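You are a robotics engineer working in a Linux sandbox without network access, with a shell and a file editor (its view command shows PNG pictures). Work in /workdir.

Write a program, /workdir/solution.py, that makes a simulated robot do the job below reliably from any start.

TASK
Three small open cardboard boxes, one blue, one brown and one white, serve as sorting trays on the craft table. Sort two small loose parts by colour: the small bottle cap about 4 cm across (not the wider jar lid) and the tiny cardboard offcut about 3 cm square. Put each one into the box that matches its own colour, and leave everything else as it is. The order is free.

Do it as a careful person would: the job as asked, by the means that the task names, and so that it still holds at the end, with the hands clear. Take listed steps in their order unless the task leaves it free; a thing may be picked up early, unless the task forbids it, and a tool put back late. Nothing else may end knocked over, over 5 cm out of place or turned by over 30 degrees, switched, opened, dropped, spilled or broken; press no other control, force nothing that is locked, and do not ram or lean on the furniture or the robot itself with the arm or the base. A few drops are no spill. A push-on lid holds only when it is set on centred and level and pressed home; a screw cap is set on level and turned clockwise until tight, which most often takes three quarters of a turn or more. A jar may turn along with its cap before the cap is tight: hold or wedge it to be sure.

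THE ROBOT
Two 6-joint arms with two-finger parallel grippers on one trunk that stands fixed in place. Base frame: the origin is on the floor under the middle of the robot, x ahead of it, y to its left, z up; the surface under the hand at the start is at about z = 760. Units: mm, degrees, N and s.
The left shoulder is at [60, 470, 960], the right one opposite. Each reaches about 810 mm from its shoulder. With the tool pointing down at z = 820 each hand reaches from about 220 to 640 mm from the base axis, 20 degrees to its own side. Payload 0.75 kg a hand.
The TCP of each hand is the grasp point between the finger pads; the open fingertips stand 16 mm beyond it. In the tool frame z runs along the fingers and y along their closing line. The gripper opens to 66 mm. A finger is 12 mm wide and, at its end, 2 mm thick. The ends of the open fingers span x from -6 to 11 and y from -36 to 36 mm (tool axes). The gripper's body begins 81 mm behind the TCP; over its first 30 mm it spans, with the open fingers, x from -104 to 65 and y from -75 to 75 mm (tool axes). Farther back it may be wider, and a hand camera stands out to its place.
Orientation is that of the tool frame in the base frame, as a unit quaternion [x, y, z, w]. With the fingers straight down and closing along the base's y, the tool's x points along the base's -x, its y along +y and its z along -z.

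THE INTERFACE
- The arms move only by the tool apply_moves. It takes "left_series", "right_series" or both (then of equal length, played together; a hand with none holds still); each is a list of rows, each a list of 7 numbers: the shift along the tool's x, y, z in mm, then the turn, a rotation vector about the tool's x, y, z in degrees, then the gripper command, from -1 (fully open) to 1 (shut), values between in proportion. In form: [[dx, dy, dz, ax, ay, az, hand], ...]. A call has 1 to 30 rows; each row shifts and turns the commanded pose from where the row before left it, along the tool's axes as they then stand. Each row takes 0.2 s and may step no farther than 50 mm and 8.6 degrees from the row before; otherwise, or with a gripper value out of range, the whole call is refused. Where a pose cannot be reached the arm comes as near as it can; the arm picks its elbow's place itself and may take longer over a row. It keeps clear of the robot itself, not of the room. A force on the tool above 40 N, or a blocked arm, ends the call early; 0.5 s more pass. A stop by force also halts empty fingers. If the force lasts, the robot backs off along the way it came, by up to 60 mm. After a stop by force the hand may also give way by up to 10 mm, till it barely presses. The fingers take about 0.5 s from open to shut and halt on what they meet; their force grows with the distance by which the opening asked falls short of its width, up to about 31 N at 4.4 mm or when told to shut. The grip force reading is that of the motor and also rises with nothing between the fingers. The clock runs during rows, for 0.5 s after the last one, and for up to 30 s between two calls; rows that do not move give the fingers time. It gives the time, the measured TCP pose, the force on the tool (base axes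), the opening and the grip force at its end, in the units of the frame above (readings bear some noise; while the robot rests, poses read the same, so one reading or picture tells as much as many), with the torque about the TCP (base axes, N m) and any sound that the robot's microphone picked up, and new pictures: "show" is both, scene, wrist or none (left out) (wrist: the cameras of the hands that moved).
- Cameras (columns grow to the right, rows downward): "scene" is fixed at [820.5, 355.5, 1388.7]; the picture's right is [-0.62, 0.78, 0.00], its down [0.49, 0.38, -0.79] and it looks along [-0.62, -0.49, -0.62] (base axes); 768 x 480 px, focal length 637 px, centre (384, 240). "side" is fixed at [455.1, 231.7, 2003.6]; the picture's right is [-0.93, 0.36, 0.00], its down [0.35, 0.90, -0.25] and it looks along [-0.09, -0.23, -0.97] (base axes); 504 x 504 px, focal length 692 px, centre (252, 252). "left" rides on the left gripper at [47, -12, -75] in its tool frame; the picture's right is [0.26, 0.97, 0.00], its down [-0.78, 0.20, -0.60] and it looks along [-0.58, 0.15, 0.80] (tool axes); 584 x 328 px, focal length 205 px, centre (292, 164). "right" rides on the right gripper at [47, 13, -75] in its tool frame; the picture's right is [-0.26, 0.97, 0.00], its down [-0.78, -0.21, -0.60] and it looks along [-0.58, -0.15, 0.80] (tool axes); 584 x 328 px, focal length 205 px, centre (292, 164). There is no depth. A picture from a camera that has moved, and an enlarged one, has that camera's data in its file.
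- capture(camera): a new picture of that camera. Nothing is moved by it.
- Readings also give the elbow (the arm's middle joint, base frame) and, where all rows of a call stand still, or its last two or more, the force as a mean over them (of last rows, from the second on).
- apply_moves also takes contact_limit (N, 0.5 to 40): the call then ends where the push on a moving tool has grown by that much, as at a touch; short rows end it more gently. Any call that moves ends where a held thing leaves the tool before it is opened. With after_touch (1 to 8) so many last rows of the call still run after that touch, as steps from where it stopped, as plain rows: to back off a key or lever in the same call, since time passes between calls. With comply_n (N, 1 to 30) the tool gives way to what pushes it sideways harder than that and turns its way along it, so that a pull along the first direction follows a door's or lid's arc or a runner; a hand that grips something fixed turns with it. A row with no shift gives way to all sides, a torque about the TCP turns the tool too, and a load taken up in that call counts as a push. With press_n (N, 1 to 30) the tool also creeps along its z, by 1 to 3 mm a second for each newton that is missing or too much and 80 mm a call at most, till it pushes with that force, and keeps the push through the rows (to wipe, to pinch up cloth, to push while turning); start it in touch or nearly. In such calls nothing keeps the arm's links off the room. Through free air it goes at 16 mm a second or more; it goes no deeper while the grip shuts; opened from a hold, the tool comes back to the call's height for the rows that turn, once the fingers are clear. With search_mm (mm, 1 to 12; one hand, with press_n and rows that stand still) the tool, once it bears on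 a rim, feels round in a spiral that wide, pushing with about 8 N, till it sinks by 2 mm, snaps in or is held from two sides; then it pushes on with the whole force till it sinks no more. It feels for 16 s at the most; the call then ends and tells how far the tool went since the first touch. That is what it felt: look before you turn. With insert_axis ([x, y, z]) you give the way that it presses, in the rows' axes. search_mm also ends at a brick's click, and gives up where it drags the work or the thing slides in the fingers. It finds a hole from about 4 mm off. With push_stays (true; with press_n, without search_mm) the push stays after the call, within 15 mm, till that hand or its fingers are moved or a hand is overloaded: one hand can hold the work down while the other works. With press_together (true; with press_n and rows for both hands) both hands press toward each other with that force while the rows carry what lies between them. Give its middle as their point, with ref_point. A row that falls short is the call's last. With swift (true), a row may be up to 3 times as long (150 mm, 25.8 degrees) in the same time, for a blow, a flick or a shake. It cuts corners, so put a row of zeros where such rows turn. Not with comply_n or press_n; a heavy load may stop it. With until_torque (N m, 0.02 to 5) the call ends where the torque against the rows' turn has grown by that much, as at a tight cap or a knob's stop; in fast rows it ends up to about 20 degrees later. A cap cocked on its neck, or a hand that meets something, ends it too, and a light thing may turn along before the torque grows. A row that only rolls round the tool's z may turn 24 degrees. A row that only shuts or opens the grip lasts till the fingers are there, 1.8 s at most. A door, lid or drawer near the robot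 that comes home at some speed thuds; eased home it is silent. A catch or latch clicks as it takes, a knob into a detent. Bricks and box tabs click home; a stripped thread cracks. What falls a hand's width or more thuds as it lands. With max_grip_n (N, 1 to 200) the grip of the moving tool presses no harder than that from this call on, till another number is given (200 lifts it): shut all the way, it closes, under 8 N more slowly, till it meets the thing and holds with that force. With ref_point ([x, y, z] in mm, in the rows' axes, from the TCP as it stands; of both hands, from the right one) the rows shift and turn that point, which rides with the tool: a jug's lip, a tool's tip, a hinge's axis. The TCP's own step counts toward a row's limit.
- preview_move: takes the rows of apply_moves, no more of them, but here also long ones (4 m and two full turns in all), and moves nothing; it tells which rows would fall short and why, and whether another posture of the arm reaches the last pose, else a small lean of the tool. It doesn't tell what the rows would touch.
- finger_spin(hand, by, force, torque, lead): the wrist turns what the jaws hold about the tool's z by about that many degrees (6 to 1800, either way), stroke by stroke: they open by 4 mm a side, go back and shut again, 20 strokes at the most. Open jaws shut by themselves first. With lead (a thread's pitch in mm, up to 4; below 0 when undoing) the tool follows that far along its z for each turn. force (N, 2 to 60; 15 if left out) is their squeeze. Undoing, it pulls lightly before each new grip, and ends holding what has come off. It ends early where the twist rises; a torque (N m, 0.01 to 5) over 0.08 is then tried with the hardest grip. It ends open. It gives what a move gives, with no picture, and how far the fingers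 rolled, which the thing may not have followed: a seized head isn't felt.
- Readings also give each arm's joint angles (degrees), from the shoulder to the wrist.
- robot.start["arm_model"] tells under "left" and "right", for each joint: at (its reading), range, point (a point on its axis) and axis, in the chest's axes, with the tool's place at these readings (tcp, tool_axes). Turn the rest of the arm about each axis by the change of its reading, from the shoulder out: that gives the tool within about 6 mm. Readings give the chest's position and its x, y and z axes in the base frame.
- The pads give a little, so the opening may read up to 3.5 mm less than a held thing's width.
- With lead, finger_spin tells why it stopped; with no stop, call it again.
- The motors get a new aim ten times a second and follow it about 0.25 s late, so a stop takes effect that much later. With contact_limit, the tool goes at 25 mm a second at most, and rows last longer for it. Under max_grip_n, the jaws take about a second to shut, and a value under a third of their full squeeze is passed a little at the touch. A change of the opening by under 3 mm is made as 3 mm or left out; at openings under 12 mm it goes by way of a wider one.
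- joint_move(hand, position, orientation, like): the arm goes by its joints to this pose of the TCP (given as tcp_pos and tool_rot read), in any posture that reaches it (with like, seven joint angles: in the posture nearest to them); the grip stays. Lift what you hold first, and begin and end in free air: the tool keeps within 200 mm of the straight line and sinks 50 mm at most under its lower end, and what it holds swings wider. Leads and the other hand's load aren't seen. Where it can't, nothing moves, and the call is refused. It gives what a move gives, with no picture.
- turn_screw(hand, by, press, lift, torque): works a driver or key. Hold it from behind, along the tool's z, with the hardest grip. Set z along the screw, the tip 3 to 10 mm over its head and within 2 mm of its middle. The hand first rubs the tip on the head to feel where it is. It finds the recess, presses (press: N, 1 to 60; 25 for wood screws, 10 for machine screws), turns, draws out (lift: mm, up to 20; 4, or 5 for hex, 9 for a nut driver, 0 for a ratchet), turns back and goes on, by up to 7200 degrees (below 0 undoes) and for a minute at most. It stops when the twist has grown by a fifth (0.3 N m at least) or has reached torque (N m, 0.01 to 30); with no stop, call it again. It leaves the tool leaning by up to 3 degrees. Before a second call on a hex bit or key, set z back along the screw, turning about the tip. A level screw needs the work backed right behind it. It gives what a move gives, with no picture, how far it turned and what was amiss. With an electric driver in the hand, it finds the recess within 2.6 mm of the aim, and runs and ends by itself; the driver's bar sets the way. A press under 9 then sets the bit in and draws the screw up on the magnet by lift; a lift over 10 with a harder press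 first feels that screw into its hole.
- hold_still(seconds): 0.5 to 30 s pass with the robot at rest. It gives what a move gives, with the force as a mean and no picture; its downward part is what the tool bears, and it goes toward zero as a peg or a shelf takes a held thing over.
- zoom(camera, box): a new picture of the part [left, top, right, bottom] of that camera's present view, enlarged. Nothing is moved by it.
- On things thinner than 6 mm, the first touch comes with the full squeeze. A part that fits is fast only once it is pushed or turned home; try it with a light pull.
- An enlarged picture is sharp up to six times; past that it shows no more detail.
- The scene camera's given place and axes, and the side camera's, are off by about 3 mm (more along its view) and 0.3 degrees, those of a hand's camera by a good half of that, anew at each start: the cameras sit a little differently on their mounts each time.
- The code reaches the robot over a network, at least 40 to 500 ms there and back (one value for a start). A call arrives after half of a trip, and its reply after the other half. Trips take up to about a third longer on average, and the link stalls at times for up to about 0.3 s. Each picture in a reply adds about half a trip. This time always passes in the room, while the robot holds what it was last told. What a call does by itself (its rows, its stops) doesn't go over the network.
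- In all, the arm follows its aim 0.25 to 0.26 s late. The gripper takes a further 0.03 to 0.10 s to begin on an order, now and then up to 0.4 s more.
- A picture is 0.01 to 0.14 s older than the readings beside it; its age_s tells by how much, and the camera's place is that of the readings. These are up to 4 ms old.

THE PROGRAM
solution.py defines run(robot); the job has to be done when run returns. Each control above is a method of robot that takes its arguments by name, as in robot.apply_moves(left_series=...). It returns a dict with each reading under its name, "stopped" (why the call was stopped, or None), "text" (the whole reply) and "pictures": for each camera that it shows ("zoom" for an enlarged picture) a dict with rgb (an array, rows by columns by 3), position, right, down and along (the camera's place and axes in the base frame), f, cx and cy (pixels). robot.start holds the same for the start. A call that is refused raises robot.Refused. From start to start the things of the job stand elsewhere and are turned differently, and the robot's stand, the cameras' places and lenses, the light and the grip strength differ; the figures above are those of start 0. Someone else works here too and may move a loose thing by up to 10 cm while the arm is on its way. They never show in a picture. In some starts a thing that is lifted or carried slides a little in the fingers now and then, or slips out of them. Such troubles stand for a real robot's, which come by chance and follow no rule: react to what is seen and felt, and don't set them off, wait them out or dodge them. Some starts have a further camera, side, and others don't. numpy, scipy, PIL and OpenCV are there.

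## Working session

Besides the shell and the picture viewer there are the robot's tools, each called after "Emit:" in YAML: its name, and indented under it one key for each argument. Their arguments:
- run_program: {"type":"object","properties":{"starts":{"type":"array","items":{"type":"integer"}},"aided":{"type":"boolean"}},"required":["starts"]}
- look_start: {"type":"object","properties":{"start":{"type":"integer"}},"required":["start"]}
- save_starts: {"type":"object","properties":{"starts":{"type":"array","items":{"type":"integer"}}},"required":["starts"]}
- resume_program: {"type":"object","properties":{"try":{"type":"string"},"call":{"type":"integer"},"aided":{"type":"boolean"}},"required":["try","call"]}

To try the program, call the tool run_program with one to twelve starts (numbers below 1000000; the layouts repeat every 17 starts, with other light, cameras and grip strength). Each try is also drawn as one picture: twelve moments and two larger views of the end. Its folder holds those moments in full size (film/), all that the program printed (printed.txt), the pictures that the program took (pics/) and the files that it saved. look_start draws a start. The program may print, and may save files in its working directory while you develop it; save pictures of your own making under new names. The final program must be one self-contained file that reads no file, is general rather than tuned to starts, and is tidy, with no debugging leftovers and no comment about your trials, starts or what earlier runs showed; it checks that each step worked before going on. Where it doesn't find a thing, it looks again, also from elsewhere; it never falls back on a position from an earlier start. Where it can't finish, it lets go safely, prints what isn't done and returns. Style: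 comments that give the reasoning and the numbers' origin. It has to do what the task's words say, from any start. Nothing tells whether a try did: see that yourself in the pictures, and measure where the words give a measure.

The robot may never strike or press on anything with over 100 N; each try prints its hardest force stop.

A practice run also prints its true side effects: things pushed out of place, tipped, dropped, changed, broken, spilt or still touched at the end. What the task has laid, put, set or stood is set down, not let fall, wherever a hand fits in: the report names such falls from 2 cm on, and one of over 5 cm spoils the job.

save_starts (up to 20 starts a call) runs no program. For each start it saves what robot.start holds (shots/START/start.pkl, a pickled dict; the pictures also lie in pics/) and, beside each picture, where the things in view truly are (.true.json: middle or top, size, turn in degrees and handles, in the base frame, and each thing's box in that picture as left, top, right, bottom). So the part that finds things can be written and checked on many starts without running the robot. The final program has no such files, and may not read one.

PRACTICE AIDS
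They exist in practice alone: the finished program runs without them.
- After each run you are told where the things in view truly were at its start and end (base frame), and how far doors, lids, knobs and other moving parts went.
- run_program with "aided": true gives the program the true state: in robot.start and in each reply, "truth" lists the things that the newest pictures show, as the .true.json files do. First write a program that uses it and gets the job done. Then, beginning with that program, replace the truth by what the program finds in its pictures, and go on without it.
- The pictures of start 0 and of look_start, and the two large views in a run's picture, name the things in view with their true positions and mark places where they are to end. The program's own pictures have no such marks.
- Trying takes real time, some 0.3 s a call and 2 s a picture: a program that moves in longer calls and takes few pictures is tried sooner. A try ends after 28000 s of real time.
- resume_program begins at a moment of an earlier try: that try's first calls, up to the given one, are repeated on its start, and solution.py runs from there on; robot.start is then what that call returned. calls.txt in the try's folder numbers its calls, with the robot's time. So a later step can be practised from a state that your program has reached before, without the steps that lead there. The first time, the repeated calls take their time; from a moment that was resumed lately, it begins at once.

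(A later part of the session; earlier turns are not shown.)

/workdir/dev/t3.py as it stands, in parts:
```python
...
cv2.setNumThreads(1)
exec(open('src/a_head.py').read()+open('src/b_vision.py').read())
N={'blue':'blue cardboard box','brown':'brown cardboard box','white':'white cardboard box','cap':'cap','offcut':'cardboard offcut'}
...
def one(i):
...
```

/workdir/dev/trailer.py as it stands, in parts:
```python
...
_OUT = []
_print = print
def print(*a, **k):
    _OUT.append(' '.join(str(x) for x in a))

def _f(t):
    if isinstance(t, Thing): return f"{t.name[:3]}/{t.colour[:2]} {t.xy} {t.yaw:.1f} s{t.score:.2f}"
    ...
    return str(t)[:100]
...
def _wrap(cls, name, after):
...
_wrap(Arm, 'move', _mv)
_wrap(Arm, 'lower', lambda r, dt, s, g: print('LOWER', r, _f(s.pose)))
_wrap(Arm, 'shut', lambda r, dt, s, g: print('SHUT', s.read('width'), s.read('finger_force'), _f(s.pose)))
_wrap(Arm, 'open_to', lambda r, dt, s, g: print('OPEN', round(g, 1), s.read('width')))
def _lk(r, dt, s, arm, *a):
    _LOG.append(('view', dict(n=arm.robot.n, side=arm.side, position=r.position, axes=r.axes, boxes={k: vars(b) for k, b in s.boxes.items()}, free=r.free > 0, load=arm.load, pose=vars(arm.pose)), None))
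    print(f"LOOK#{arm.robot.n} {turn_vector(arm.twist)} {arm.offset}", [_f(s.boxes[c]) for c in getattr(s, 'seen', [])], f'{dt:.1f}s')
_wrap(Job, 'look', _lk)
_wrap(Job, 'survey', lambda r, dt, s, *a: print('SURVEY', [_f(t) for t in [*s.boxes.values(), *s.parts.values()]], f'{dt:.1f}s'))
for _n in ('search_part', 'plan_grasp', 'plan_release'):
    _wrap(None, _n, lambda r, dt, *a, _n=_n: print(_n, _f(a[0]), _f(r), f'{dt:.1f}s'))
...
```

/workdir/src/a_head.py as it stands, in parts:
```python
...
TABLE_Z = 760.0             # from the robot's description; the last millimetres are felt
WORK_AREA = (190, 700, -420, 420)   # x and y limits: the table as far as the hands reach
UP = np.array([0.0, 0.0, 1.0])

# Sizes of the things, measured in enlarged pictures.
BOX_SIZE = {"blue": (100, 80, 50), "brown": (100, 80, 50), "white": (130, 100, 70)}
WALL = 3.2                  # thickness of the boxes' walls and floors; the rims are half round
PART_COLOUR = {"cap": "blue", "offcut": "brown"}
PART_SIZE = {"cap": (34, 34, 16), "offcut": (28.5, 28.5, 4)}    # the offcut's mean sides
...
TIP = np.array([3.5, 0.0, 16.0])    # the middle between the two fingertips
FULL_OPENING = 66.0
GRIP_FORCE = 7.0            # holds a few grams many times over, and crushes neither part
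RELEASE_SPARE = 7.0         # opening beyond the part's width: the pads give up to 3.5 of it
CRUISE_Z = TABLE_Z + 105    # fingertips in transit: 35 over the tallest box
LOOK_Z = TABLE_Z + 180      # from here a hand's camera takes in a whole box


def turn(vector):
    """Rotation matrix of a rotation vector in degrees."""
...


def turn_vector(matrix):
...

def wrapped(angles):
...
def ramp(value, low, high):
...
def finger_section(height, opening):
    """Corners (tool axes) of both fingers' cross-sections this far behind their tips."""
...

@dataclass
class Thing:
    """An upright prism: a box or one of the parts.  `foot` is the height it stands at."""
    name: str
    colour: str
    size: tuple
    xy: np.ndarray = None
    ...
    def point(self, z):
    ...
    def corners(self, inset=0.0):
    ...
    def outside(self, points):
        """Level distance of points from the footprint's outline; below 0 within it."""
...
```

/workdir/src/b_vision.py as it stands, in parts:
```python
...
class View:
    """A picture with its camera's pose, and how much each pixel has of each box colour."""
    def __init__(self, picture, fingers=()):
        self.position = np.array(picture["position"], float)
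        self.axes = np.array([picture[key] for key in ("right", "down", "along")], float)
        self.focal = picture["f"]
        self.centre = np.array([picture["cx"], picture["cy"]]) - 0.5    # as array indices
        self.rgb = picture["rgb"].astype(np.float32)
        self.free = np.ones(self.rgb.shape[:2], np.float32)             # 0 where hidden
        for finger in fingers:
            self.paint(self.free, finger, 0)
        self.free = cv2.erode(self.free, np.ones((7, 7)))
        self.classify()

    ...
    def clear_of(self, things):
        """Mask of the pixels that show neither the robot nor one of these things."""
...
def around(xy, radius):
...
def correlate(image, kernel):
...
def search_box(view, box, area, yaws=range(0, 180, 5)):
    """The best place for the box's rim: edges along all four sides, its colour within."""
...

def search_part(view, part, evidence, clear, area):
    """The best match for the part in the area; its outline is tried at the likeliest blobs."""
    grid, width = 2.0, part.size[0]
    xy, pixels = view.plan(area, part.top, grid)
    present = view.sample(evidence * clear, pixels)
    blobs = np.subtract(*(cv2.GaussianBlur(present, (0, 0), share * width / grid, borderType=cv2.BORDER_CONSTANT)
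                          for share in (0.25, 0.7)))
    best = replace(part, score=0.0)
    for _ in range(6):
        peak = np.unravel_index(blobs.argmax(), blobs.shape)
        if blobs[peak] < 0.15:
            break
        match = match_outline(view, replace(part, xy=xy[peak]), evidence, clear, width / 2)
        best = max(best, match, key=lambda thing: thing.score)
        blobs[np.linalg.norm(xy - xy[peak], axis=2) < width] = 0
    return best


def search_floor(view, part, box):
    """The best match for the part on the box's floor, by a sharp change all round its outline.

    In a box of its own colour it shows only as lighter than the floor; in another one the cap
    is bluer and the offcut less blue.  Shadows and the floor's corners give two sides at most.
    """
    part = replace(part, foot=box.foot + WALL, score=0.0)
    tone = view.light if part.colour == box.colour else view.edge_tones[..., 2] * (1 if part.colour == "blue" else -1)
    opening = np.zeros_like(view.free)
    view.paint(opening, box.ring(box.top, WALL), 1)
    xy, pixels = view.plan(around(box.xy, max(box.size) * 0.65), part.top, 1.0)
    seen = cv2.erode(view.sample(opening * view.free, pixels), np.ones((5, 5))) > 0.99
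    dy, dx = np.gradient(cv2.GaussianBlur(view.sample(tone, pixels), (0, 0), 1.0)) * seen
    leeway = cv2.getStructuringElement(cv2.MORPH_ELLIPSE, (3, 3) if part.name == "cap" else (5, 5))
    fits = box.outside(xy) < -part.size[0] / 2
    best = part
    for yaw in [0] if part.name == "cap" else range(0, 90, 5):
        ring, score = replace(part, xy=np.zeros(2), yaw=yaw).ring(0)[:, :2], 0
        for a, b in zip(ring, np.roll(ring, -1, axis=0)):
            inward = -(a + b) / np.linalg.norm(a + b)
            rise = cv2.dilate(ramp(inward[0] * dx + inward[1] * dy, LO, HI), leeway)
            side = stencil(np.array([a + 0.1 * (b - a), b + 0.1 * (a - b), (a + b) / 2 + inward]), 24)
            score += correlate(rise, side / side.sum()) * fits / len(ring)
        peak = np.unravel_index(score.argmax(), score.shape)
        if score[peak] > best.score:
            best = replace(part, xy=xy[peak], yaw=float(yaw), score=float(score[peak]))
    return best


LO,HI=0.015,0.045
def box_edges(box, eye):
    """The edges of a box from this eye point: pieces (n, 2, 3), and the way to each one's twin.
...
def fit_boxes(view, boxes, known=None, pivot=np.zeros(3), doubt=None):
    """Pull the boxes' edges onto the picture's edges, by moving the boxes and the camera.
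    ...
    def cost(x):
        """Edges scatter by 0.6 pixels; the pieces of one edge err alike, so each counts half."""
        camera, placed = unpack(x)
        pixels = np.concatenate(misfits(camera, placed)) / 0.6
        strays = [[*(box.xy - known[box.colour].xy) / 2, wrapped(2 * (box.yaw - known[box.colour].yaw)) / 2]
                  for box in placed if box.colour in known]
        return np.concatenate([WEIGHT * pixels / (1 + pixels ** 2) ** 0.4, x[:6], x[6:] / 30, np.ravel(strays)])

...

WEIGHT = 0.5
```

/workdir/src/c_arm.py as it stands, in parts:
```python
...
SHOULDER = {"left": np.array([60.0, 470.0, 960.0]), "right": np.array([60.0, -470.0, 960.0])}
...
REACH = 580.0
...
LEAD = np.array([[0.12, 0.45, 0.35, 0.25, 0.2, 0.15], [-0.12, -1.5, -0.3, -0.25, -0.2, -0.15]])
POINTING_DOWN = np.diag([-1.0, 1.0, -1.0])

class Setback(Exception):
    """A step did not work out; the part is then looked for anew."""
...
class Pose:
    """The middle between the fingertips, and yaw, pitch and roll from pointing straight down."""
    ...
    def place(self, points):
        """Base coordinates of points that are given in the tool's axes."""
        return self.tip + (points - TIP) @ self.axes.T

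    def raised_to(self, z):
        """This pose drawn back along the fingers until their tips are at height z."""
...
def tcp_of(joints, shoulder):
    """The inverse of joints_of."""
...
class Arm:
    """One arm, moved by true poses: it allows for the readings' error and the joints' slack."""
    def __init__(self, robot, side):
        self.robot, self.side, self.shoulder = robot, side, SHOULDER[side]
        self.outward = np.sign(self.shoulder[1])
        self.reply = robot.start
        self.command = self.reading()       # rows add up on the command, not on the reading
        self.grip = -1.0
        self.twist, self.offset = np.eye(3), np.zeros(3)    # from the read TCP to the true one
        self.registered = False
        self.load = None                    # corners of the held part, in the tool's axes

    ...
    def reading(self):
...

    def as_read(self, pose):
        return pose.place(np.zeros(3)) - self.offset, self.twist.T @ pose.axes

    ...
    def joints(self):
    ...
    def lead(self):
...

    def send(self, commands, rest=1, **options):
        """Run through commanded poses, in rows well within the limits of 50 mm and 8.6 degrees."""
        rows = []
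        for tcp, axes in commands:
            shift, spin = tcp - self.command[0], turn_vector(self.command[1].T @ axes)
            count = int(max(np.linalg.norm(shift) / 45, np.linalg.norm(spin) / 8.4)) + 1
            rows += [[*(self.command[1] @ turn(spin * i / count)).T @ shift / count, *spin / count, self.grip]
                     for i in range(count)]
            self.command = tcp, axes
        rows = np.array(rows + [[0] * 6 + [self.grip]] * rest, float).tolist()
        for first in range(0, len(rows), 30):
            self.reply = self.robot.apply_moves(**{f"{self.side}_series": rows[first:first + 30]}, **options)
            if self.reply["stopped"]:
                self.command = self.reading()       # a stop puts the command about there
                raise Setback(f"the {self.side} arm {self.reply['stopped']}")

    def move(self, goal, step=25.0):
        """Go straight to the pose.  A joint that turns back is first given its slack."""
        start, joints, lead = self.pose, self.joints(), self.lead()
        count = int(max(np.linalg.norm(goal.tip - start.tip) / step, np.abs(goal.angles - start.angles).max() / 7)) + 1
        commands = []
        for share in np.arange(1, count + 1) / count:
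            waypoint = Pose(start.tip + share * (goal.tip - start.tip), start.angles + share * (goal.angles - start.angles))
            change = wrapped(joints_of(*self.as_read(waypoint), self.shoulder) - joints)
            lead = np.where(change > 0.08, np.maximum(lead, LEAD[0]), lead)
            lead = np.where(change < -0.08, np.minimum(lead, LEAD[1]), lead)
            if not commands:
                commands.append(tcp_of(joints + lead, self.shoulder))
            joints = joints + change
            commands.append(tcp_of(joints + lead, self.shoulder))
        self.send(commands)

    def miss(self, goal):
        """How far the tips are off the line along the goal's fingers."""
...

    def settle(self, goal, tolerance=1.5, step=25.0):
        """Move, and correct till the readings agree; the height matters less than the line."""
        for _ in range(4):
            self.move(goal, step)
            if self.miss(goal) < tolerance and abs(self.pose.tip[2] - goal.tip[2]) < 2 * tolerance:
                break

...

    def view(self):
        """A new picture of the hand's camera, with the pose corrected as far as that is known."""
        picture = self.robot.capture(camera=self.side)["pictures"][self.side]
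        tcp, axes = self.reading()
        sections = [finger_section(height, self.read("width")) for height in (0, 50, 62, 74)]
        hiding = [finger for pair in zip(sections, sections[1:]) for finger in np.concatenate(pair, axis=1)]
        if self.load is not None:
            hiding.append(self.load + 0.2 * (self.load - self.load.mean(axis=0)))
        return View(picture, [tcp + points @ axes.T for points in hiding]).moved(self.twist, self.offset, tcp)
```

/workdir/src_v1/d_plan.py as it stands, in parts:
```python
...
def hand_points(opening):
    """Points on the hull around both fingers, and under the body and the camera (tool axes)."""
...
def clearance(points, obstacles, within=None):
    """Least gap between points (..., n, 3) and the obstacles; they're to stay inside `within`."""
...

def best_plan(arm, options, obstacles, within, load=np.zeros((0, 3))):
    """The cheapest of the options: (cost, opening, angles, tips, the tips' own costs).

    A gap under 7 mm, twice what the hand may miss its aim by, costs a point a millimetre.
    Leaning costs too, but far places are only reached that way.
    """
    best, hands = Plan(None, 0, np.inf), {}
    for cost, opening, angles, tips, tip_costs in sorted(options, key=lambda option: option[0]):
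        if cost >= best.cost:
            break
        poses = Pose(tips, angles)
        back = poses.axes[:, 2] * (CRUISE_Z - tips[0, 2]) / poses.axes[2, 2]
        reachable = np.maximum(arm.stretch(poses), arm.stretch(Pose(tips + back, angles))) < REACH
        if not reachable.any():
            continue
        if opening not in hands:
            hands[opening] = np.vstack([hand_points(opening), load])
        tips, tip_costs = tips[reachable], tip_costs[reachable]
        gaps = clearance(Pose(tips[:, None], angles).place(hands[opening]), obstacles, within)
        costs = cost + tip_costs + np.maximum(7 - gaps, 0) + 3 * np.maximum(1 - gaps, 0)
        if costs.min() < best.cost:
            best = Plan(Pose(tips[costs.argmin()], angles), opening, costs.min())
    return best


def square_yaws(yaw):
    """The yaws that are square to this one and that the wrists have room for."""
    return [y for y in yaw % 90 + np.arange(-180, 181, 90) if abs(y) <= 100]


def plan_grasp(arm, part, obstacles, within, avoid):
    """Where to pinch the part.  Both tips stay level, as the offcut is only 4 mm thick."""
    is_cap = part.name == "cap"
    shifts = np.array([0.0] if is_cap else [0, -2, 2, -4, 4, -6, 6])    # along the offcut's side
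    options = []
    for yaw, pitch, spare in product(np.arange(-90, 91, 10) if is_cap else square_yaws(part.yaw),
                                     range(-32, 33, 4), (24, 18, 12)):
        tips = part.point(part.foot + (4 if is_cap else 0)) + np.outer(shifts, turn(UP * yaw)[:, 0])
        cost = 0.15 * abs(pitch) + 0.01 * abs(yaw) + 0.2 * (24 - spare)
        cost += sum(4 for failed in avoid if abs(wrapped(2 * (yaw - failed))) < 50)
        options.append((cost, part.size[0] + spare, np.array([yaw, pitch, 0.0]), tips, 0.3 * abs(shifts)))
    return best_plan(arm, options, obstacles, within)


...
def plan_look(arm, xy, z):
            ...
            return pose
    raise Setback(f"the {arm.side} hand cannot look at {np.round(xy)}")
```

```bash
cd /workdir && python3 - <<'E'
s=open('src/b_vision.py').read()
s=s.replace("LO, HI), leeway)","0.03, 0.08), leeway)").replace("LO,HI=0.015,0.045\n","")
s=s.replace("""            score += correlate(rise, side / side.sum()) * fits / len(ring)
""","""            score += (2 * correlate(rise, side / side.sum()) - 1) * fits / len(ring)
""")
s=s.replace("""is bluer and the offcut less blue.  Shadows and the floor's corners give two sides at most.
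""","""is bluer and the offcut less blue.  Outline without an edge counts against a place, so
    the corner of a shadow, which gives two sides, scores nothing.
""")
s=s.replace("WEIGHT * pixels","0.5 * pixels").replace("\n\nWEIGHT = 0.5\n","")
s=s.replace('''def search_part(view, part, evidence, clear, area):
    """The best match for the part in the area; its outline is tried at the likeliest blobs."""
    grid, width = 2.0, part.size[0]
''','''def search_table(view, part, clear, area):
    """The best match for the part in the area; its outline is tried at the likeliest blobs."""
    grid, width = 2.0, part.size[0]
    evidence = ramp(cv2.GaussianBlur(view.colour[part.colour], (0, 0), 0.7), 0.1, 0.7)    # despeckled
''')
s=s.rstrip('\n')+'\n\n\n'
open('src/b_vision.py','w').write(s)

s=open('src/a_head.py').read()
s=s.replace("GRIP_FORCE = 7.0            # holds a few grams many times over, and crushes neither part",
"GRIP_FORCE = 15.0           # half the full squeeze; less can't drag the tips over the table")
s=s.replace("LOOK_Z = TABLE_Z + 180      # from here a hand's camera takes in a whole box\n",
"LOOK_Z = TABLE_Z + 180      # from here a hand's camera takes in a whole box\nSURE = 0.4                  # a part in plain view scores 0.5 to 1, look-alikes less than this\n")
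open('src/a_head.py','w').write(s)

s=open('src/c_arm.py').read()
s=s.replace('''        self.registered = False
''','''        self.doubt = np.diag(FIRST_DOUBT ** 2)              # covariance of that turn and shift
        self.registered = False
''')
s=s.replace('''POINTING_DOWN =''','''# The readings' error about and along x, y, z: its usual size ("some millimetres and 2 to 6
# degrees", plus the scene camera's), and its change from one picture's posture to the next.
FIRST_DOUBT = np.array([2.5, 2.5, 4.0, 9.0, 9.0, 2.5])
ADDED_DOUBT = np.array([0.3, 0.3, 0.3, 1.5, 1.5, 2.5])
POINTING_DOWN =''')
s=s.replace('''    def as_read(self, pose):''','''    def correct(self, rotation, shift, doubt):
        """Take over what a picture told.  The readings' height is better than a picture's."""
        kept = np.diag([1, 1, 1, 1, 1, 0])
        self.twist, self.offset = rotation @ self.twist, self.offset + shift * [1, 1, 0]
        self.doubt, self.registered = kept @ doubt @ kept + np.diag(ADDED_DOUBT ** 2), True

    def as_read(self, pose):''')
a=s.index('    def send('); b=s.index('    def move(')
s=s[:a]+'''    def send(self, commands, rest=1, **options):
        """Run through commanded poses, in rows well within the limits of 50 mm and 8.6 degrees."""
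        rows, last = [], self.command
        for tcp, axes in commands:
            shift, spin = tcp - last[0], turn_vector(last[1].T @ axes)
            count = int(max(np.linalg.norm(shift) / 45, np.linalg.norm(spin) / 8.4)) + 1
            rows += [[*(last[1] @ turn(spin * i / count)).T @ shift / count, *spin / count, self.grip]
                     for i in range(count)]
            last = tcp, axes
        rows = np.array(rows + [[0] * 6 + [self.grip]] * rest, float).tolist()
        for first in range(0, len(rows), 30):
            self.reply = self.robot.apply_moves(**{f"{self.side}_series": rows[first:first + 30]}, **options)
            if self.reply["stopped"]:
                self.command = self.reading()       # a stop puts the command there
                raise Setback(self.reply["stopped"])
        self.command = last

'''+s[b:]
a=s.index('    def settle('); b=s.index('    def view(')
s=s[:a]+'''    def is_over(self, goal):
        """Whether the goal is near enough to the fingers' line to go on down to it."""
        return self.miss(goal) < 12 and np.abs(self.pose.angles - goal.angles).max() < 9

    def settle(self, goal, tolerance=1.5, step=25.0):
        """Move, and correct till the readings agree; the height matters less than the line."""
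        for _ in range(4):
            self.move(goal, step)
            if self.miss(goal) < tolerance and abs(self.pose.tip[2] - goal.tip[2]) < 3 * tolerance:
                return
        if np.linalg.norm(self.pose.tip - goal.tip) > 12:
            raise Setback(f"the {self.side} hand does not get to {np.round(goal.tip)}")

    def rise(self):
        """Back out along the fingers, the way they came in, to above all the boxes."""
        if self.pose.tip[2] < CRUISE_Z - 12:
            self.settle(self.pose.raised_to(CRUISE_Z), tolerance=4, step=8)

    def travel(self, goal):
        self.rise()
        self.settle(goal, tolerance=3)

    def lower(self, goal, beyond=0.0):
        """Creep along the fingers to the goal or a little beyond; tell whether they were stopped.

        Friction drowns a light touch in the force reading, but the tips then stall while
        their command goes on; each millimetre of that presses with 1.5 to 3 N.  Steering is
        kept to a fifth of a step, as more turns the shoulder back, which looks like a stall.
        """
        free_lead, stalled = self.lead(), 0.0
        for _ in range(40):
            pose = self.pose
            left = pose.tip[2] - goal.tip[2]
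            step = min(np.clip(0.4 * left, 2.5, 6), left + beyond)
            if step < 0.8:
                break
            aim = pose.raised_to(pose.tip[2] - step).tip
            aside = goal.raised_to(aim[2]).tip - aim
            self.move(Pose(aim + aside * 0.2 * step / max(np.linalg.norm(aside), 0.2 * step), pose.angles))
            short = self.pose.tip[2] - aim[2]
            if short < 0.4 * step:
                free_lead, stalled = self.lead(), 0.0
            elif (stalled := stalled + short) > (3.5 if left < 6 else 7):
                self.send([tcp_of(self.joints() + free_lead, self.shoulder)])       # ease off
                return True
        return False

    def open_to(self, width):
        self.grip, self.load = float(np.clip(1 - 2 * width / FULL_OPENING, -1, 1)), None
        self.send([], rest=3)

    def shut(self):
        self.grip = 1.0
        self.send([], rest=7, max_grip_n=GRIP_FORCE)

    def is_holding(self):
        """Shut fingers stay apart by at least the cap's height and at most the offcut's diagonal."""
        return self.grip == 1 and 12 < self.read("width") < 43

    def park(self):
        """At the arm's own side, out of the scene camera's and the other hand's way."""
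        goal = Pose(np.array([300.0, 370.0 * self.outward, 1050.0 if self.load is None else CRUISE_Z]), np.zeros(3))
        if np.linalg.norm(goal.tip - self.pose.tip) > 40:
            self.rise()
            self.move(goal, step=35)

'''+s[b:]
open('src/c_arm.py','w').write(s)

s=open('src/d_plan.py').read()
a=s.index('def best_plan'); b=s.index('def square_yaws')
s=s[:a]+'''def best_plan(arm, options, obstacles, within, load=np.zeros((0, 3))):
    """The cheapest of the options: (cost, opening, angles, tips, the tips' own costs).

    A gap under 7 mm, twice what the hand may miss its aim by, costs a point a millimetre.
    So, in a smaller way, do a nearly straight arm, turning the hand (which keeps a plan from
    flipping between equals), and an attitude in which this arm has lately had a setback.
    """
    best, hands, present = Plan(None, 0, np.inf), {}, arm.pose.angles
    for cost, opening, angles, tips, tip_costs in sorted(options, key=lambda option: option[0]):
        if cost >= best.cost:
            break
        cost += min(0.15 * np.abs(angles - present).max(), 1)
        cost += sum(3 for failed in arm.failed if np.abs(angles - failed).max() < 15)
        poses = Pose(tips, angles)
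        back = poses.axes[:, 2] * (CRUISE_Z - tips[0, 2]) / poses.axes[2, 2]
        stretch = np.maximum(arm.stretch(poses), arm.stretch(Pose(tips + back, angles)))
        costs = cost + tip_costs + 0.1 * np.maximum(stretch - (REACH - 20), 0)
        hopeful = (stretch < REACH) & (costs < best.cost)
        if not hopeful.any():
            continue
        if opening not in hands:
            hands[opening] = np.vstack([hand_points(opening), load])
        gaps = clearance(Pose(tips[hopeful, None], angles).place(hands[opening]), obstacles, within)
        costs = costs[hopeful] + np.maximum(7 - gaps, 0) + 3 * np.maximum(1 - gaps, 0)
        if costs.min() < best.cost:
            best = Plan(Pose(tips[hopeful][costs.argmin()], angles), opening, costs.min())
    return best


'''+s[b:]
a=s.index('def plan_grasp'); 
s=s[:a]+'''def plan_grasp(arm, part, obstacles):
    """Where to pinch the part.  The hand may lean, but both tips stay level with each other.

    They go to the surface for the offcut, which is only 4 mm thick, and 5 mm up on the cap.
    """
    is_cap = part.name == "cap"
    shifts = np.array([0.0] if is_cap else [0, -2, 2, -4, 4, -6, 6])    # along the offcut's side
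    options = []
    for yaw, pitch, spare in product(np.arange(-90, 91, 10) if is_cap else square_yaws(part.yaw),
                                     range(-40, 41, 4), (24, 18, 12, 8)):
        height = 5 if is_cap else 0.1 * abs(pitch)      # leaning tips touch with a corner
        tips = part.point(part.foot + height) + np.outer(shifts, turn(UP * yaw)[:, 0])
        cost = 0.15 * abs(pitch) + 0.01 * abs(yaw) + 0.25 * (24 - spare)
        options.append((cost, part.size[0] + spare, np.array([yaw, pitch, 0.0]), tips, 0.3 * abs(shifts)))
    return best_plan(arm, options, obstacles, box_around(part, obstacles))


def plan_release(arm, load, box, obstacles):
    """Where to let go on the box's floor: the opened hand and its load have to fit the walls."""
    width = np.ptp(load[:, 1])
    shifts = np.array(list(product(range(-27, 28, 3), repeat=2)))
    shifts = shifts[np.linalg.norm(shifts, axis=1) < 28]
    tips_and_load = np.vstack([finger_section(0, width).reshape(-1, 3), load])
    options = []
    for angles in product(square_yaws(box.yaw), range(-40, 41, 4), range(-28, 29, 4)):
        angles = np.array(angles, float)
        hang = Pose(np.zeros(3), angles).place(tips_and_load)[:, 2].min()
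        tips = np.column_stack([box.xy + shifts, np.full(len(shifts), box.foot + WALL - hang)])
        cost = 0.1 * np.hypot(angles[1], 1.3 * angles[2]) + 0.005 * abs(angles[0])
        options.append((cost, width + RELEASE_SPARE, angles, tips, 0.04 * np.linalg.norm(shifts, axis=1)))
    return best_plan(arm, options, obstacles, box, load)


def plan_look(arm, xy):
    """A pose at LOOK_Z, leaning no more than it must, with the place in clear view of the camera."""
    outward = xy - arm.shoulder[:2]
    outward /= np.linalg.norm(outward)
    for lean in range(0, 50, 4):
        angles = np.array([0.0, -lean * outward[0], lean * outward[1]])
        pose = Pose(np.array([xy[0] - 15, xy[1], TABLE_Z + 30]), angles).raised_to(LOOK_Z)
        if arm.stretch(pose) < REACH - 15:
            return Plan(pose, FULL_OPENING, lean + 0.001 * arm.stretch(pose))
    return Plan(None, 0, np.inf)


def load_of(part, pose, width):
    """The part's corners in the axes of a hand that shuts on it: the fingers centre it."""
    load = TIP + (part.corners() - pose.tip) @ pose.axes
    load[:, 1] = (load[:, 1] - load[:, 1].mean()) * width / np.ptp(load[:, 1])
    return load


'''
s=s.replace('''@dataclass
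class Plan:
    pose: Pose
    opening: float
    cost: float
''','''def box_around(part, things):
    return next((thing for thing in things if thing.name == "box" and thing.outside(part.xy) < 0), None)


@dataclass
class Plan:
    pose: Pose
    opening: float
    cost: float

    def required(self, purpose):
        if self.cost > 60:      # out of reach, or the hand would be a centimetre into something
            raise Setback(f"there is no way to {purpose}")
        return self
''')
open('src/d_plan.py','w').write(s)
s=open('src/c_arm.py').read()
s=s.replace('''in the tool's axes

    def read(''','''in the tool's axes
        self.failed = []                    # the hand's angles at its setbacks

    def read(''')
open('src/c_arm.py','w').write(s)
E
cat > src/e_job.py <<'E'
# ---------------------------------------------------------------------------- the job

HAND_OVER_COST = 15     # passing a part by way of the table is worth this much in a plan
MOST_SETBACKS = 8       # for each part


class Job:
    def __init__(self, robot):
        self.robot = robot
        self.arms = [Arm(robot, side) for side in SHOULDER]
        self.boxes = {}         # by colour, where they were last seen
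        self.parts = {name: Thing(name, colour, PART_SIZE[name]) for name, colour in PART_COLOUR.items()}
        self.sorted = set()     # names of the parts that have been seen in their boxes
        self.setbacks = dict.fromkeys(self.parts, 0)
        self.mistaken = []      # places where the scene camera saw a part and a hand's saw none
        self.current = None     # name of the part that is being worked on

    def obstacles(self, name):
        others = [part for part in self.parts.values() if part.name != name and part.score > SURE]
        return [*self.boxes.values(), *others]

    def other(self, arm):
        return self.arms[arm is self.arms[0]]

    def holder(self):
        return next((arm for arm in self.arms if arm.load is not None), None)

    # ------------------------------------------------------------------------ finding

    def map_boxes(self, view, area_of):
        """Search the picture for each box; gives the colours seen and whether any has moved."""
        seen, moved = set(), False
        for colour, size in BOX_SIZE.items():
            old = self.boxes.get(colour)
            box = search_box(view, Thing("box", colour, size), area_of(old))
            if box.score < 0.35 or (box := fit_boxes(view, [box])[0][0]).score < 0.55:
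                continue
            seen.add(colour)
            # Within the scene camera's own error, the place that a hand refined is the better.
            if old is None or np.linalg.norm(box.xy - old.xy) > 12 or abs(wrapped(2 * (box.yaw - old.yaw))) > 12:
                self.boxes[colour], moved = box, True
        return seen, moved

    def scene(self):
        return View(self.robot.capture(camera="scene")["pictures"]["scene"])

    def watch_boxes(self):
        """Check with the scene camera whether someone has moved a box, by 10 cm at most."""
        return self.map_boxes(self.scene(), lambda old: around(old.xy, 120) if old else WORK_AREA)

    def survey(self):
        """With both hands out of the way, map the boxes; gives the likeliest place of each part."""
        for arm in self.arms:
            arm.park()
        view = self.scene()
        self.map_boxes(view, lambda old: WORK_AREA)
        guesses = {name: self.find(view, name, WORK_AREA) for name in self.parts}
        return {name: guess for name, guess in guesses.items() if guess.score > 0.1
                and all(np.linalg.norm(guess.xy - xy) > 10 for xy in self.mistaken)}

    def look(self, arm):
        """Take a hand picture and correct the arm's pose and the map from the boxes in it.

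        Gives the picture and the colours of the boxes that it shows where they were expected.
        """
        view, pivot = arm.view(), arm.reading()[0] + arm.offset
        radius, turns = (20, np.arange(-4, 5, 2)) if arm.registered else (45, np.arange(-12, 13, 3))
        found = [search_box(view, box, around(box.xy, radius), box.yaw + turns) for box in self.boxes.values()]
        found = [box for box in found if box.score > 0.2]
        while found:
            fitted, rotation, shift, doubt = fit_boxes(view, found, self.boxes, pivot, arm.doubt)
            scores = [box.score for box in fitted]
            if min(scores) > 0.55:
                arm.correct(rotation, shift, doubt)
                self.boxes.update({box.colour: box for box in fitted})
                return view.moved(rotation, shift, pivot), {box.colour for box in fitted}
            del found[np.argmin(scores)]
        return view, set()

    def find(self, view, name, area, boxes=()):
        """The best match for the part: on the table within the area, or in one of the boxes."""
        part = replace(self.parts[name], foot=TABLE_Z)
        matches = [search_table(view, part, view.clear_of(self.boxes.values()), area)]
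        matches += [search_floor(view, part, box) for box in boxes]
        return max(matches, key=lambda match: match.score)

    def look_at(self, arm, xy):
        self.other(arm).park()
        arm.travel(plan_look(arm, xy).required(f"look at {np.round(xy)}").pose)
        return self.look(arm)

    def search(self, name, guess):
        """Look for the part and its box from above, with the hands' cameras.

        Likely places come first: where the part last was or is guessed to be, then behind
        and in the boxes, which the scene camera cannot see, then the rest of the table.
        """
        colour, last = PART_COLOUR[name], self.parts[name].xy
        eye = np.array(self.robot.start["pictures"]["scene"]["position"][:2])
        spots = [box.xy + 80 * (box.xy - eye) / np.linalg.norm(box.xy - eye) for box in self.boxes.values()]
        spots += [box.xy for box in self.boxes.values()]
        if last is not None:
            spots = sorted([last, *spots], key=lambda xy: np.linalg.norm(xy - last))
        if guess:
            spots.insert(0 if last is None else 2, guess.xy)
        spots += [np.array(xy[::-1], float) for xy in product((-80, -240, 80, 240), (300, 400, 500, 600))]
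        part = guess if guess and guess.score > SURE else None
        for xy in spots:
            if part and colour in self.boxes:
                break
            arm = min(self.arms, key=lambda arm: plan_look(arm, xy).cost)
            if plan_look(arm, xy).pose is None:
                continue
            view, seen = self.look_at(arm, xy)
            if colour not in self.boxes:
                self.map_boxes(view, lambda old: around(old.xy, 5) if old else around(xy, 150))
            match = self.find(view, name, around(xy, 150), [self.boxes[key] for key in seen])
            if match.score > SURE:
                part = match
        if not part or colour not in self.boxes:
            self.setbacks[name] += 3        # a third search of the whole table is not worth it
            raise Setback(f"the {name if not part else colour + ' box'} is nowhere to be seen")
        self.parts[name] = part

    def sight(self, arm, name, radius):
        """Find the part anew in the hand's picture, within the radius of where it was."""
        view, old = self.look(arm)[0], self.parts[name]
        box = box_around(old, self.boxes.values())
        part = self.find(view, name, around(old.xy, radius), [box] if box else [])
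        if part.score < SURE:
            raise Setback(f"the {name} is not where it was seen")
        self.parts[name] = part
        return part

    def is_home(self, name):
        part = self.parts[name]
        return part.foot > TABLE_Z and self.boxes[part.colour].outside(part.xy) < 0

    # ------------------------------------------------------------------------ handling

    def grasp_plan(self, arm, name):
        return plan_grasp(arm, self.parts[name], self.obstacles(name))

    def release_plan(self, arm, name, load):
        return plan_release(arm, load, self.boxes[PART_COLOUR[name]], list(self.boxes.values()))

    def choose_arm(self, name):
        """The arm that does best at both ends, or else can pass the part on to the other."""
        part = self.parts[name]
        upright = load_of(part, Pose(part.point(part.foot + 2), np.array([part.yaw, 0, 0])), part.size[0])
        release = {arm: self.release_plan(arm, name, upright).cost for arm in self.arms}
        return min(self.arms, key=lambda arm: self.grasp_plan(arm, name).cost
                   + min(release[arm], release[self.other(arm)] + HAND_OVER_COST, 100))

    def pick(self, arm, name):
        """Come down on the part in stages, with a look at each; pinch it and lift it."""
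        self.other(arm).park()
        if not arm.registered:
            self.look_at(arm, min((box.xy for box in self.boxes.values()), key=lambda xy: plan_look(arm, xy).cost))
        plan = self.grasp_plan(arm, name).required(f"grasp the {name}")
        for _ in range(4):
            arm.travel(plan.pose.raised_to(CRUISE_Z))
            try:
                part = self.sight(arm, name, 130)
            except Setback:
                self.mistaken.append(self.parts[name].xy)
                raise
            plan = self.grasp_plan(arm, name).required(f"grasp the {name}")
            if arm.is_over(plan.pose):
                break
        else:
            raise Setback(f"the hand does not line up with the {name}")
        arm.open_to(plan.opening)
        goal = plan.pose
        for height in (65, 25):
            arm.settle(goal.raised_to(part.foot + height), step=12)
            if self.watch_boxes()[1]:
                raise Setback("a box has been moved")
            again = self.sight(arm, name, 130)
            if np.linalg.norm(again.xy - part.xy) > 8:
                raise Setback(f"the {name} has been moved")
            goal, part = Pose(goal.tip + [*(again.xy - part.xy), 0], goal.angles), again
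        touched = arm.lower(goal, beyond=0 if name == "cap" else 8)
        height = arm.pose.tip[2] - goal.tip[2]
        if height > 10:
            raise Setback(f"the fingers met something beside the {name}")
        if touched and name == "offcut":
            part = replace(part, foot=part.foot + height)
        arm.shut()
        if not arm.is_holding():
            arm.open_to(plan.opening)
            raise Setback(f"the fingers missed the {name}")
        arm.load = load_of(part, arm.pose, arm.read("width"))
        arm.rise()
        self.check_grip(arm, name)

    def check_grip(self, arm, name):
        if not arm.is_holding():
            raise Setback(f"the {name} has slipped out")

    def set_down(self, arm, name, goal):
        """Lower the part until it stands, let go of it and back out."""
        touched = arm.lower(goal, beyond=10)
        self.check_grip(arm, name)
        if not touched or arm.pose.tip[2] > goal.tip[2] + 15:
            raise Setback(f"the {name} did not come down where it should")
        self.parts[name] = replace(self.parts[name], xy=arm.pose.place(arm.load).mean(axis=0)[:2], score=0.0)
        arm.open_to(arm.read("width") + RELEASE_SPARE)
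        arm.rise()
        arm.open_to(FULL_OPENING)

    def lay_aside(self, arm, name):
        """Put the part down on a free patch of table between the arms, where both can grasp it."""
        def plans(xy):
            part = replace(self.parts[name], xy=np.array(xy, float), yaw=0.0, foot=TABLE_Z)
            return [plan_grasp(each, part, self.obstacles(name)) for each in (arm, self.other(arm))]

        options = map(plans, product((340, 380, 420), range(-120, 121, 40)))
        goal = min(options, key=lambda pair: pair[0].cost + pair[1].cost)[0].required(f"lay the {name} aside").pose
        arm.travel(goal.raised_to(CRUISE_Z))
        hang = goal.tip[2] - goal.place(arm.load)[:, 2].min()
        self.set_down(arm, name, goal.raised_to(TABLE_Z + max(hang, 0)))

    def deliver(self, arm, name):
        """Line up over the box, once high and once just above its rim; set the part in and check."""
        colour, low = PART_COLOUR[name], False
        plan = self.release_plan(arm, name, arm.load)
        for _ in range(8):
            if plan.cost > HAND_OVER_COST and plan.cost > HAND_OVER_COST + self.release_plan(self.other(arm), name, arm.load).cost:
                return self.lay_aside(arm, name)
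            goal = plan.required(f"reach into the {colour} box").pose
            if low:
                arm.settle(goal.raised_to(goal.tip[2] + BOX_SIZE[colour][2] + 10), step=8)
            else:
                arm.travel(goal.raised_to(CRUISE_Z))
            self.check_grip(arm, name)
            if colour not in self.watch_boxes()[0] | self.look(arm)[1]:
                self.survey()
                raise Setback(f"the {colour} box is not under the hand")
            plan = self.release_plan(arm, name, arm.load)
            lined_up = plan.pose is not None and arm.is_over(plan.pose)
            if lined_up and low:
                break
            low = lined_up
        else:
            raise Setback(f"the hand does not line up with the {colour} box")
        arm.settle(plan.pose.raised_to(arm.pose.tip[2] - 4), tolerance=2)
        self.set_down(arm, name, plan.pose)
        view, seen = self.look(arm)
        found = search_floor(view, self.parts[name], self.boxes[colour])
        if colour in seen and found.score > SURE:
            self.parts[name] = found
            self.sorted.add(name)

    # ------------------------------------------------------------------------ the course of it

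    def step(self):
        """Work on the part in hand, or else on one that is still to do; tell whether there was one."""
        arm = self.holder()
        if arm is None:
            guesses = self.survey()
            for name, guess in guesses.items():
                if guess.score > SURE:      # in plain view on the table, whatever was thought
                    self.parts[name] = guess
                    self.sorted.discard(name)
            pending = [name for name in self.parts if name not in self.sorted and self.setbacks[name] < MOST_SETBACKS]
            if not pending:
                return False
            name = self.current = name_to_do = min(pending, key=lambda name: self.setbacks[name] // 3)
            self.search(name, guesses.get(name))
            if self.is_home(name):
                self.sorted.add(name)
                return True
            arm = self.choose_arm(name)
            self.pick(arm, name)
        if self.setbacks[self.current] < MOST_SETBACKS:
            self.deliver(arm, self.current)
        else:
            self.lay_aside(arm, self.current)
        return True

    def recover(self):
        """After a setback: get the hands clear, and note it if the part is no longer held."""
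        if self.current:
            self.setbacks[self.current] += 1
        for arm in self.arms:
            if arm.pose.tip[2] < CRUISE_Z + 12:
                arm.failed.append(arm.pose.angles)
            arm.rise()
            if arm.load is not None and not arm.is_holding():
                self.parts[self.current] = replace(self.parts[self.current], xy=arm.pose.tip[:2], score=0.0)
                arm.load = None
            if arm.load is None and arm.grip > -1:
                arm.open_to(FULL_OPENING)

    def finish(self):
        for arm in self.arms:
            if arm.load is not None:
                arm.lower(arm.pose.raised_to(TABLE_Z))
                arm.open_to(arm.read("width") + RELEASE_SPARE)
            arm.park()


def run(robot):
    job = Job(robot)

    def attempt(action):
        try:
            return action()
        except (Setback, robot.Refused) as setback:
            print(f"Setback: {setback}")
            return None

    for _ in range(4 * MOST_SETBACKS):
        worked = attempt(job.step)
        if worked is None:
            attempt(job.recover)
        elif not worked:
            break
    attempt(job.finish)
    for name, colour in PART_COLOUR.items():
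        print(f"The {name} is in the {colour} box." if name in job.sorted
              else f"Not done: the {name} has not been seen in the {colour} box.")
E
python3 - <<'E'
s=open('/workdir/dev/trailer.py').read()
s=s.replace("_wrap(Arm, 'shut', lambda r, dt, s, g:","_wrap(Arm, 'shut', lambda r, dt, s:").replace("_wrap(Arm, 'lower', lambda r, dt, s, g: print('LOWER', r, _f(s.pose)))","_wrap(Arm, 'lower', lambda r, dt, s, g: print('LOWER', r, _f(s.pose), 'goal', _f(g)))")
s=s.replace("def _lk(r, dt, s, arm, *a):\n","def _lk(r, dt, s, arm, *a):\n    r, seen = r\n").replace("getattr(s, 'seen', [])","seen").replace("{arm.offset}\"","{arm.offset} sd{np.sqrt(np.diag(arm.doubt))[:3]}\"")
s=s.replace("print('SURVEY', [_f(t) for t in [*s.boxes.values(), *s.parts.values()]], f'{dt:.1f}s'))","print('SURVEY', [_f(t) for t in [*s.boxes.values(), *r.values()]], f'{dt:.1f}s'))\n_wrap(Job, 'watch_boxes', lambda r, dt, s: print('WATCH', r, [_f(t) for t in s.boxes.values()] if r[1] else '', f'{dt:.1f}s'))")
s=s.replace("('search_part', 'plan_grasp'","('search_table', 'search_floor', 'plan_grasp'")
s=s.replace("    _OUT.append(' '.join(str(x) for x in a))\n","    _OUT.append(' '.join(str(x) for x in a))\n    if _OUT[-1][:4] in ('Setb', 'The ', 'Not '): _print(_OUT[-1])\n")
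open('/workdir/dev/trailer.py','w').write(s)
E
./build.sh dev; sed -n 1,60p dev/t3.py
```

```text
1140 solution.py
import sys,time; sys.path.insert(0,'dev')
from util import *
cv2.setNumThreads(1)
exec(open('src/a_head.py').read()+open('src/b_vision.py').read())
N={'blue':'blue cardboard box','brown':'brown cardboard box','white':'white cardboard box','cap':'cap','offcut':'cardboard offcut'}
cam=sys.argv[1]
st=[int(a) for a in sys.argv[2:]] or allstarts()
def one(i):
    s=load(i); t=truth(i); t0=time.time()
    v=View(s['pictures'][cam])
    out=f'{i:4d}'; S={}
    boxes=[]
    for c in BOX_SIZE:
        b=search_box(v,Thing('box',c,BOX_SIZE[c]),WORK_AREA)
        if b.score<0.1: out+=f' {c[:2]} none {b.score:.2f}     ! '; continue
        b2=fit_boxes(v,[b])[2][0]
        boxes.append(b2)
        e=np.linalg.norm(b2.xy-t[N[c]]['centre'][:2]); ey=(b2.yaw-t[N[c]]['yaw']+90)%180-90
        bad=e>18 or abs(ey)>4
        if not bad: S[c]=b.score; S[c+'fit']=b2.score
        out+=f' {c[:2]} {b.score:.2f} {b2.score:.2f} {e:3.0f} {ey:3.0f}{"!" if bad else " "}'
    for n,c in (('cap','blue'),('offcut','brown')):
        b=search_part(v,Thing(n,c,PART_SIZE[n]),v.colour[c],v.clear_of(boxes),WORK_AREA)
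        e=np.linalg.norm(b.xy-t[N[n]]['centre'][:2]) if b.xy is not None else 999; ey=(b.yaw-t[N[n]]['yaw']+45)%90-45
        if e<=18: S[n]=b.score
        out+=f' | {b.score:.2f} {e:3.0f}{"!" if e>18 else " "}'+(f'{ey:3.0f}' if n=='offcut' else '')
    return out+f' {time.time()-t0:.1f}',S
from multiprocessing import Pool
R=Pool(2).map(one,st)
for o,S in R:
    if '!' in o or len(st)<10: print(o)
for k in R[0][1]:
    print(k,np.round(np.percentile([S[k] for o,S in R if k in S],[0,3,10,50,100]),2))
```

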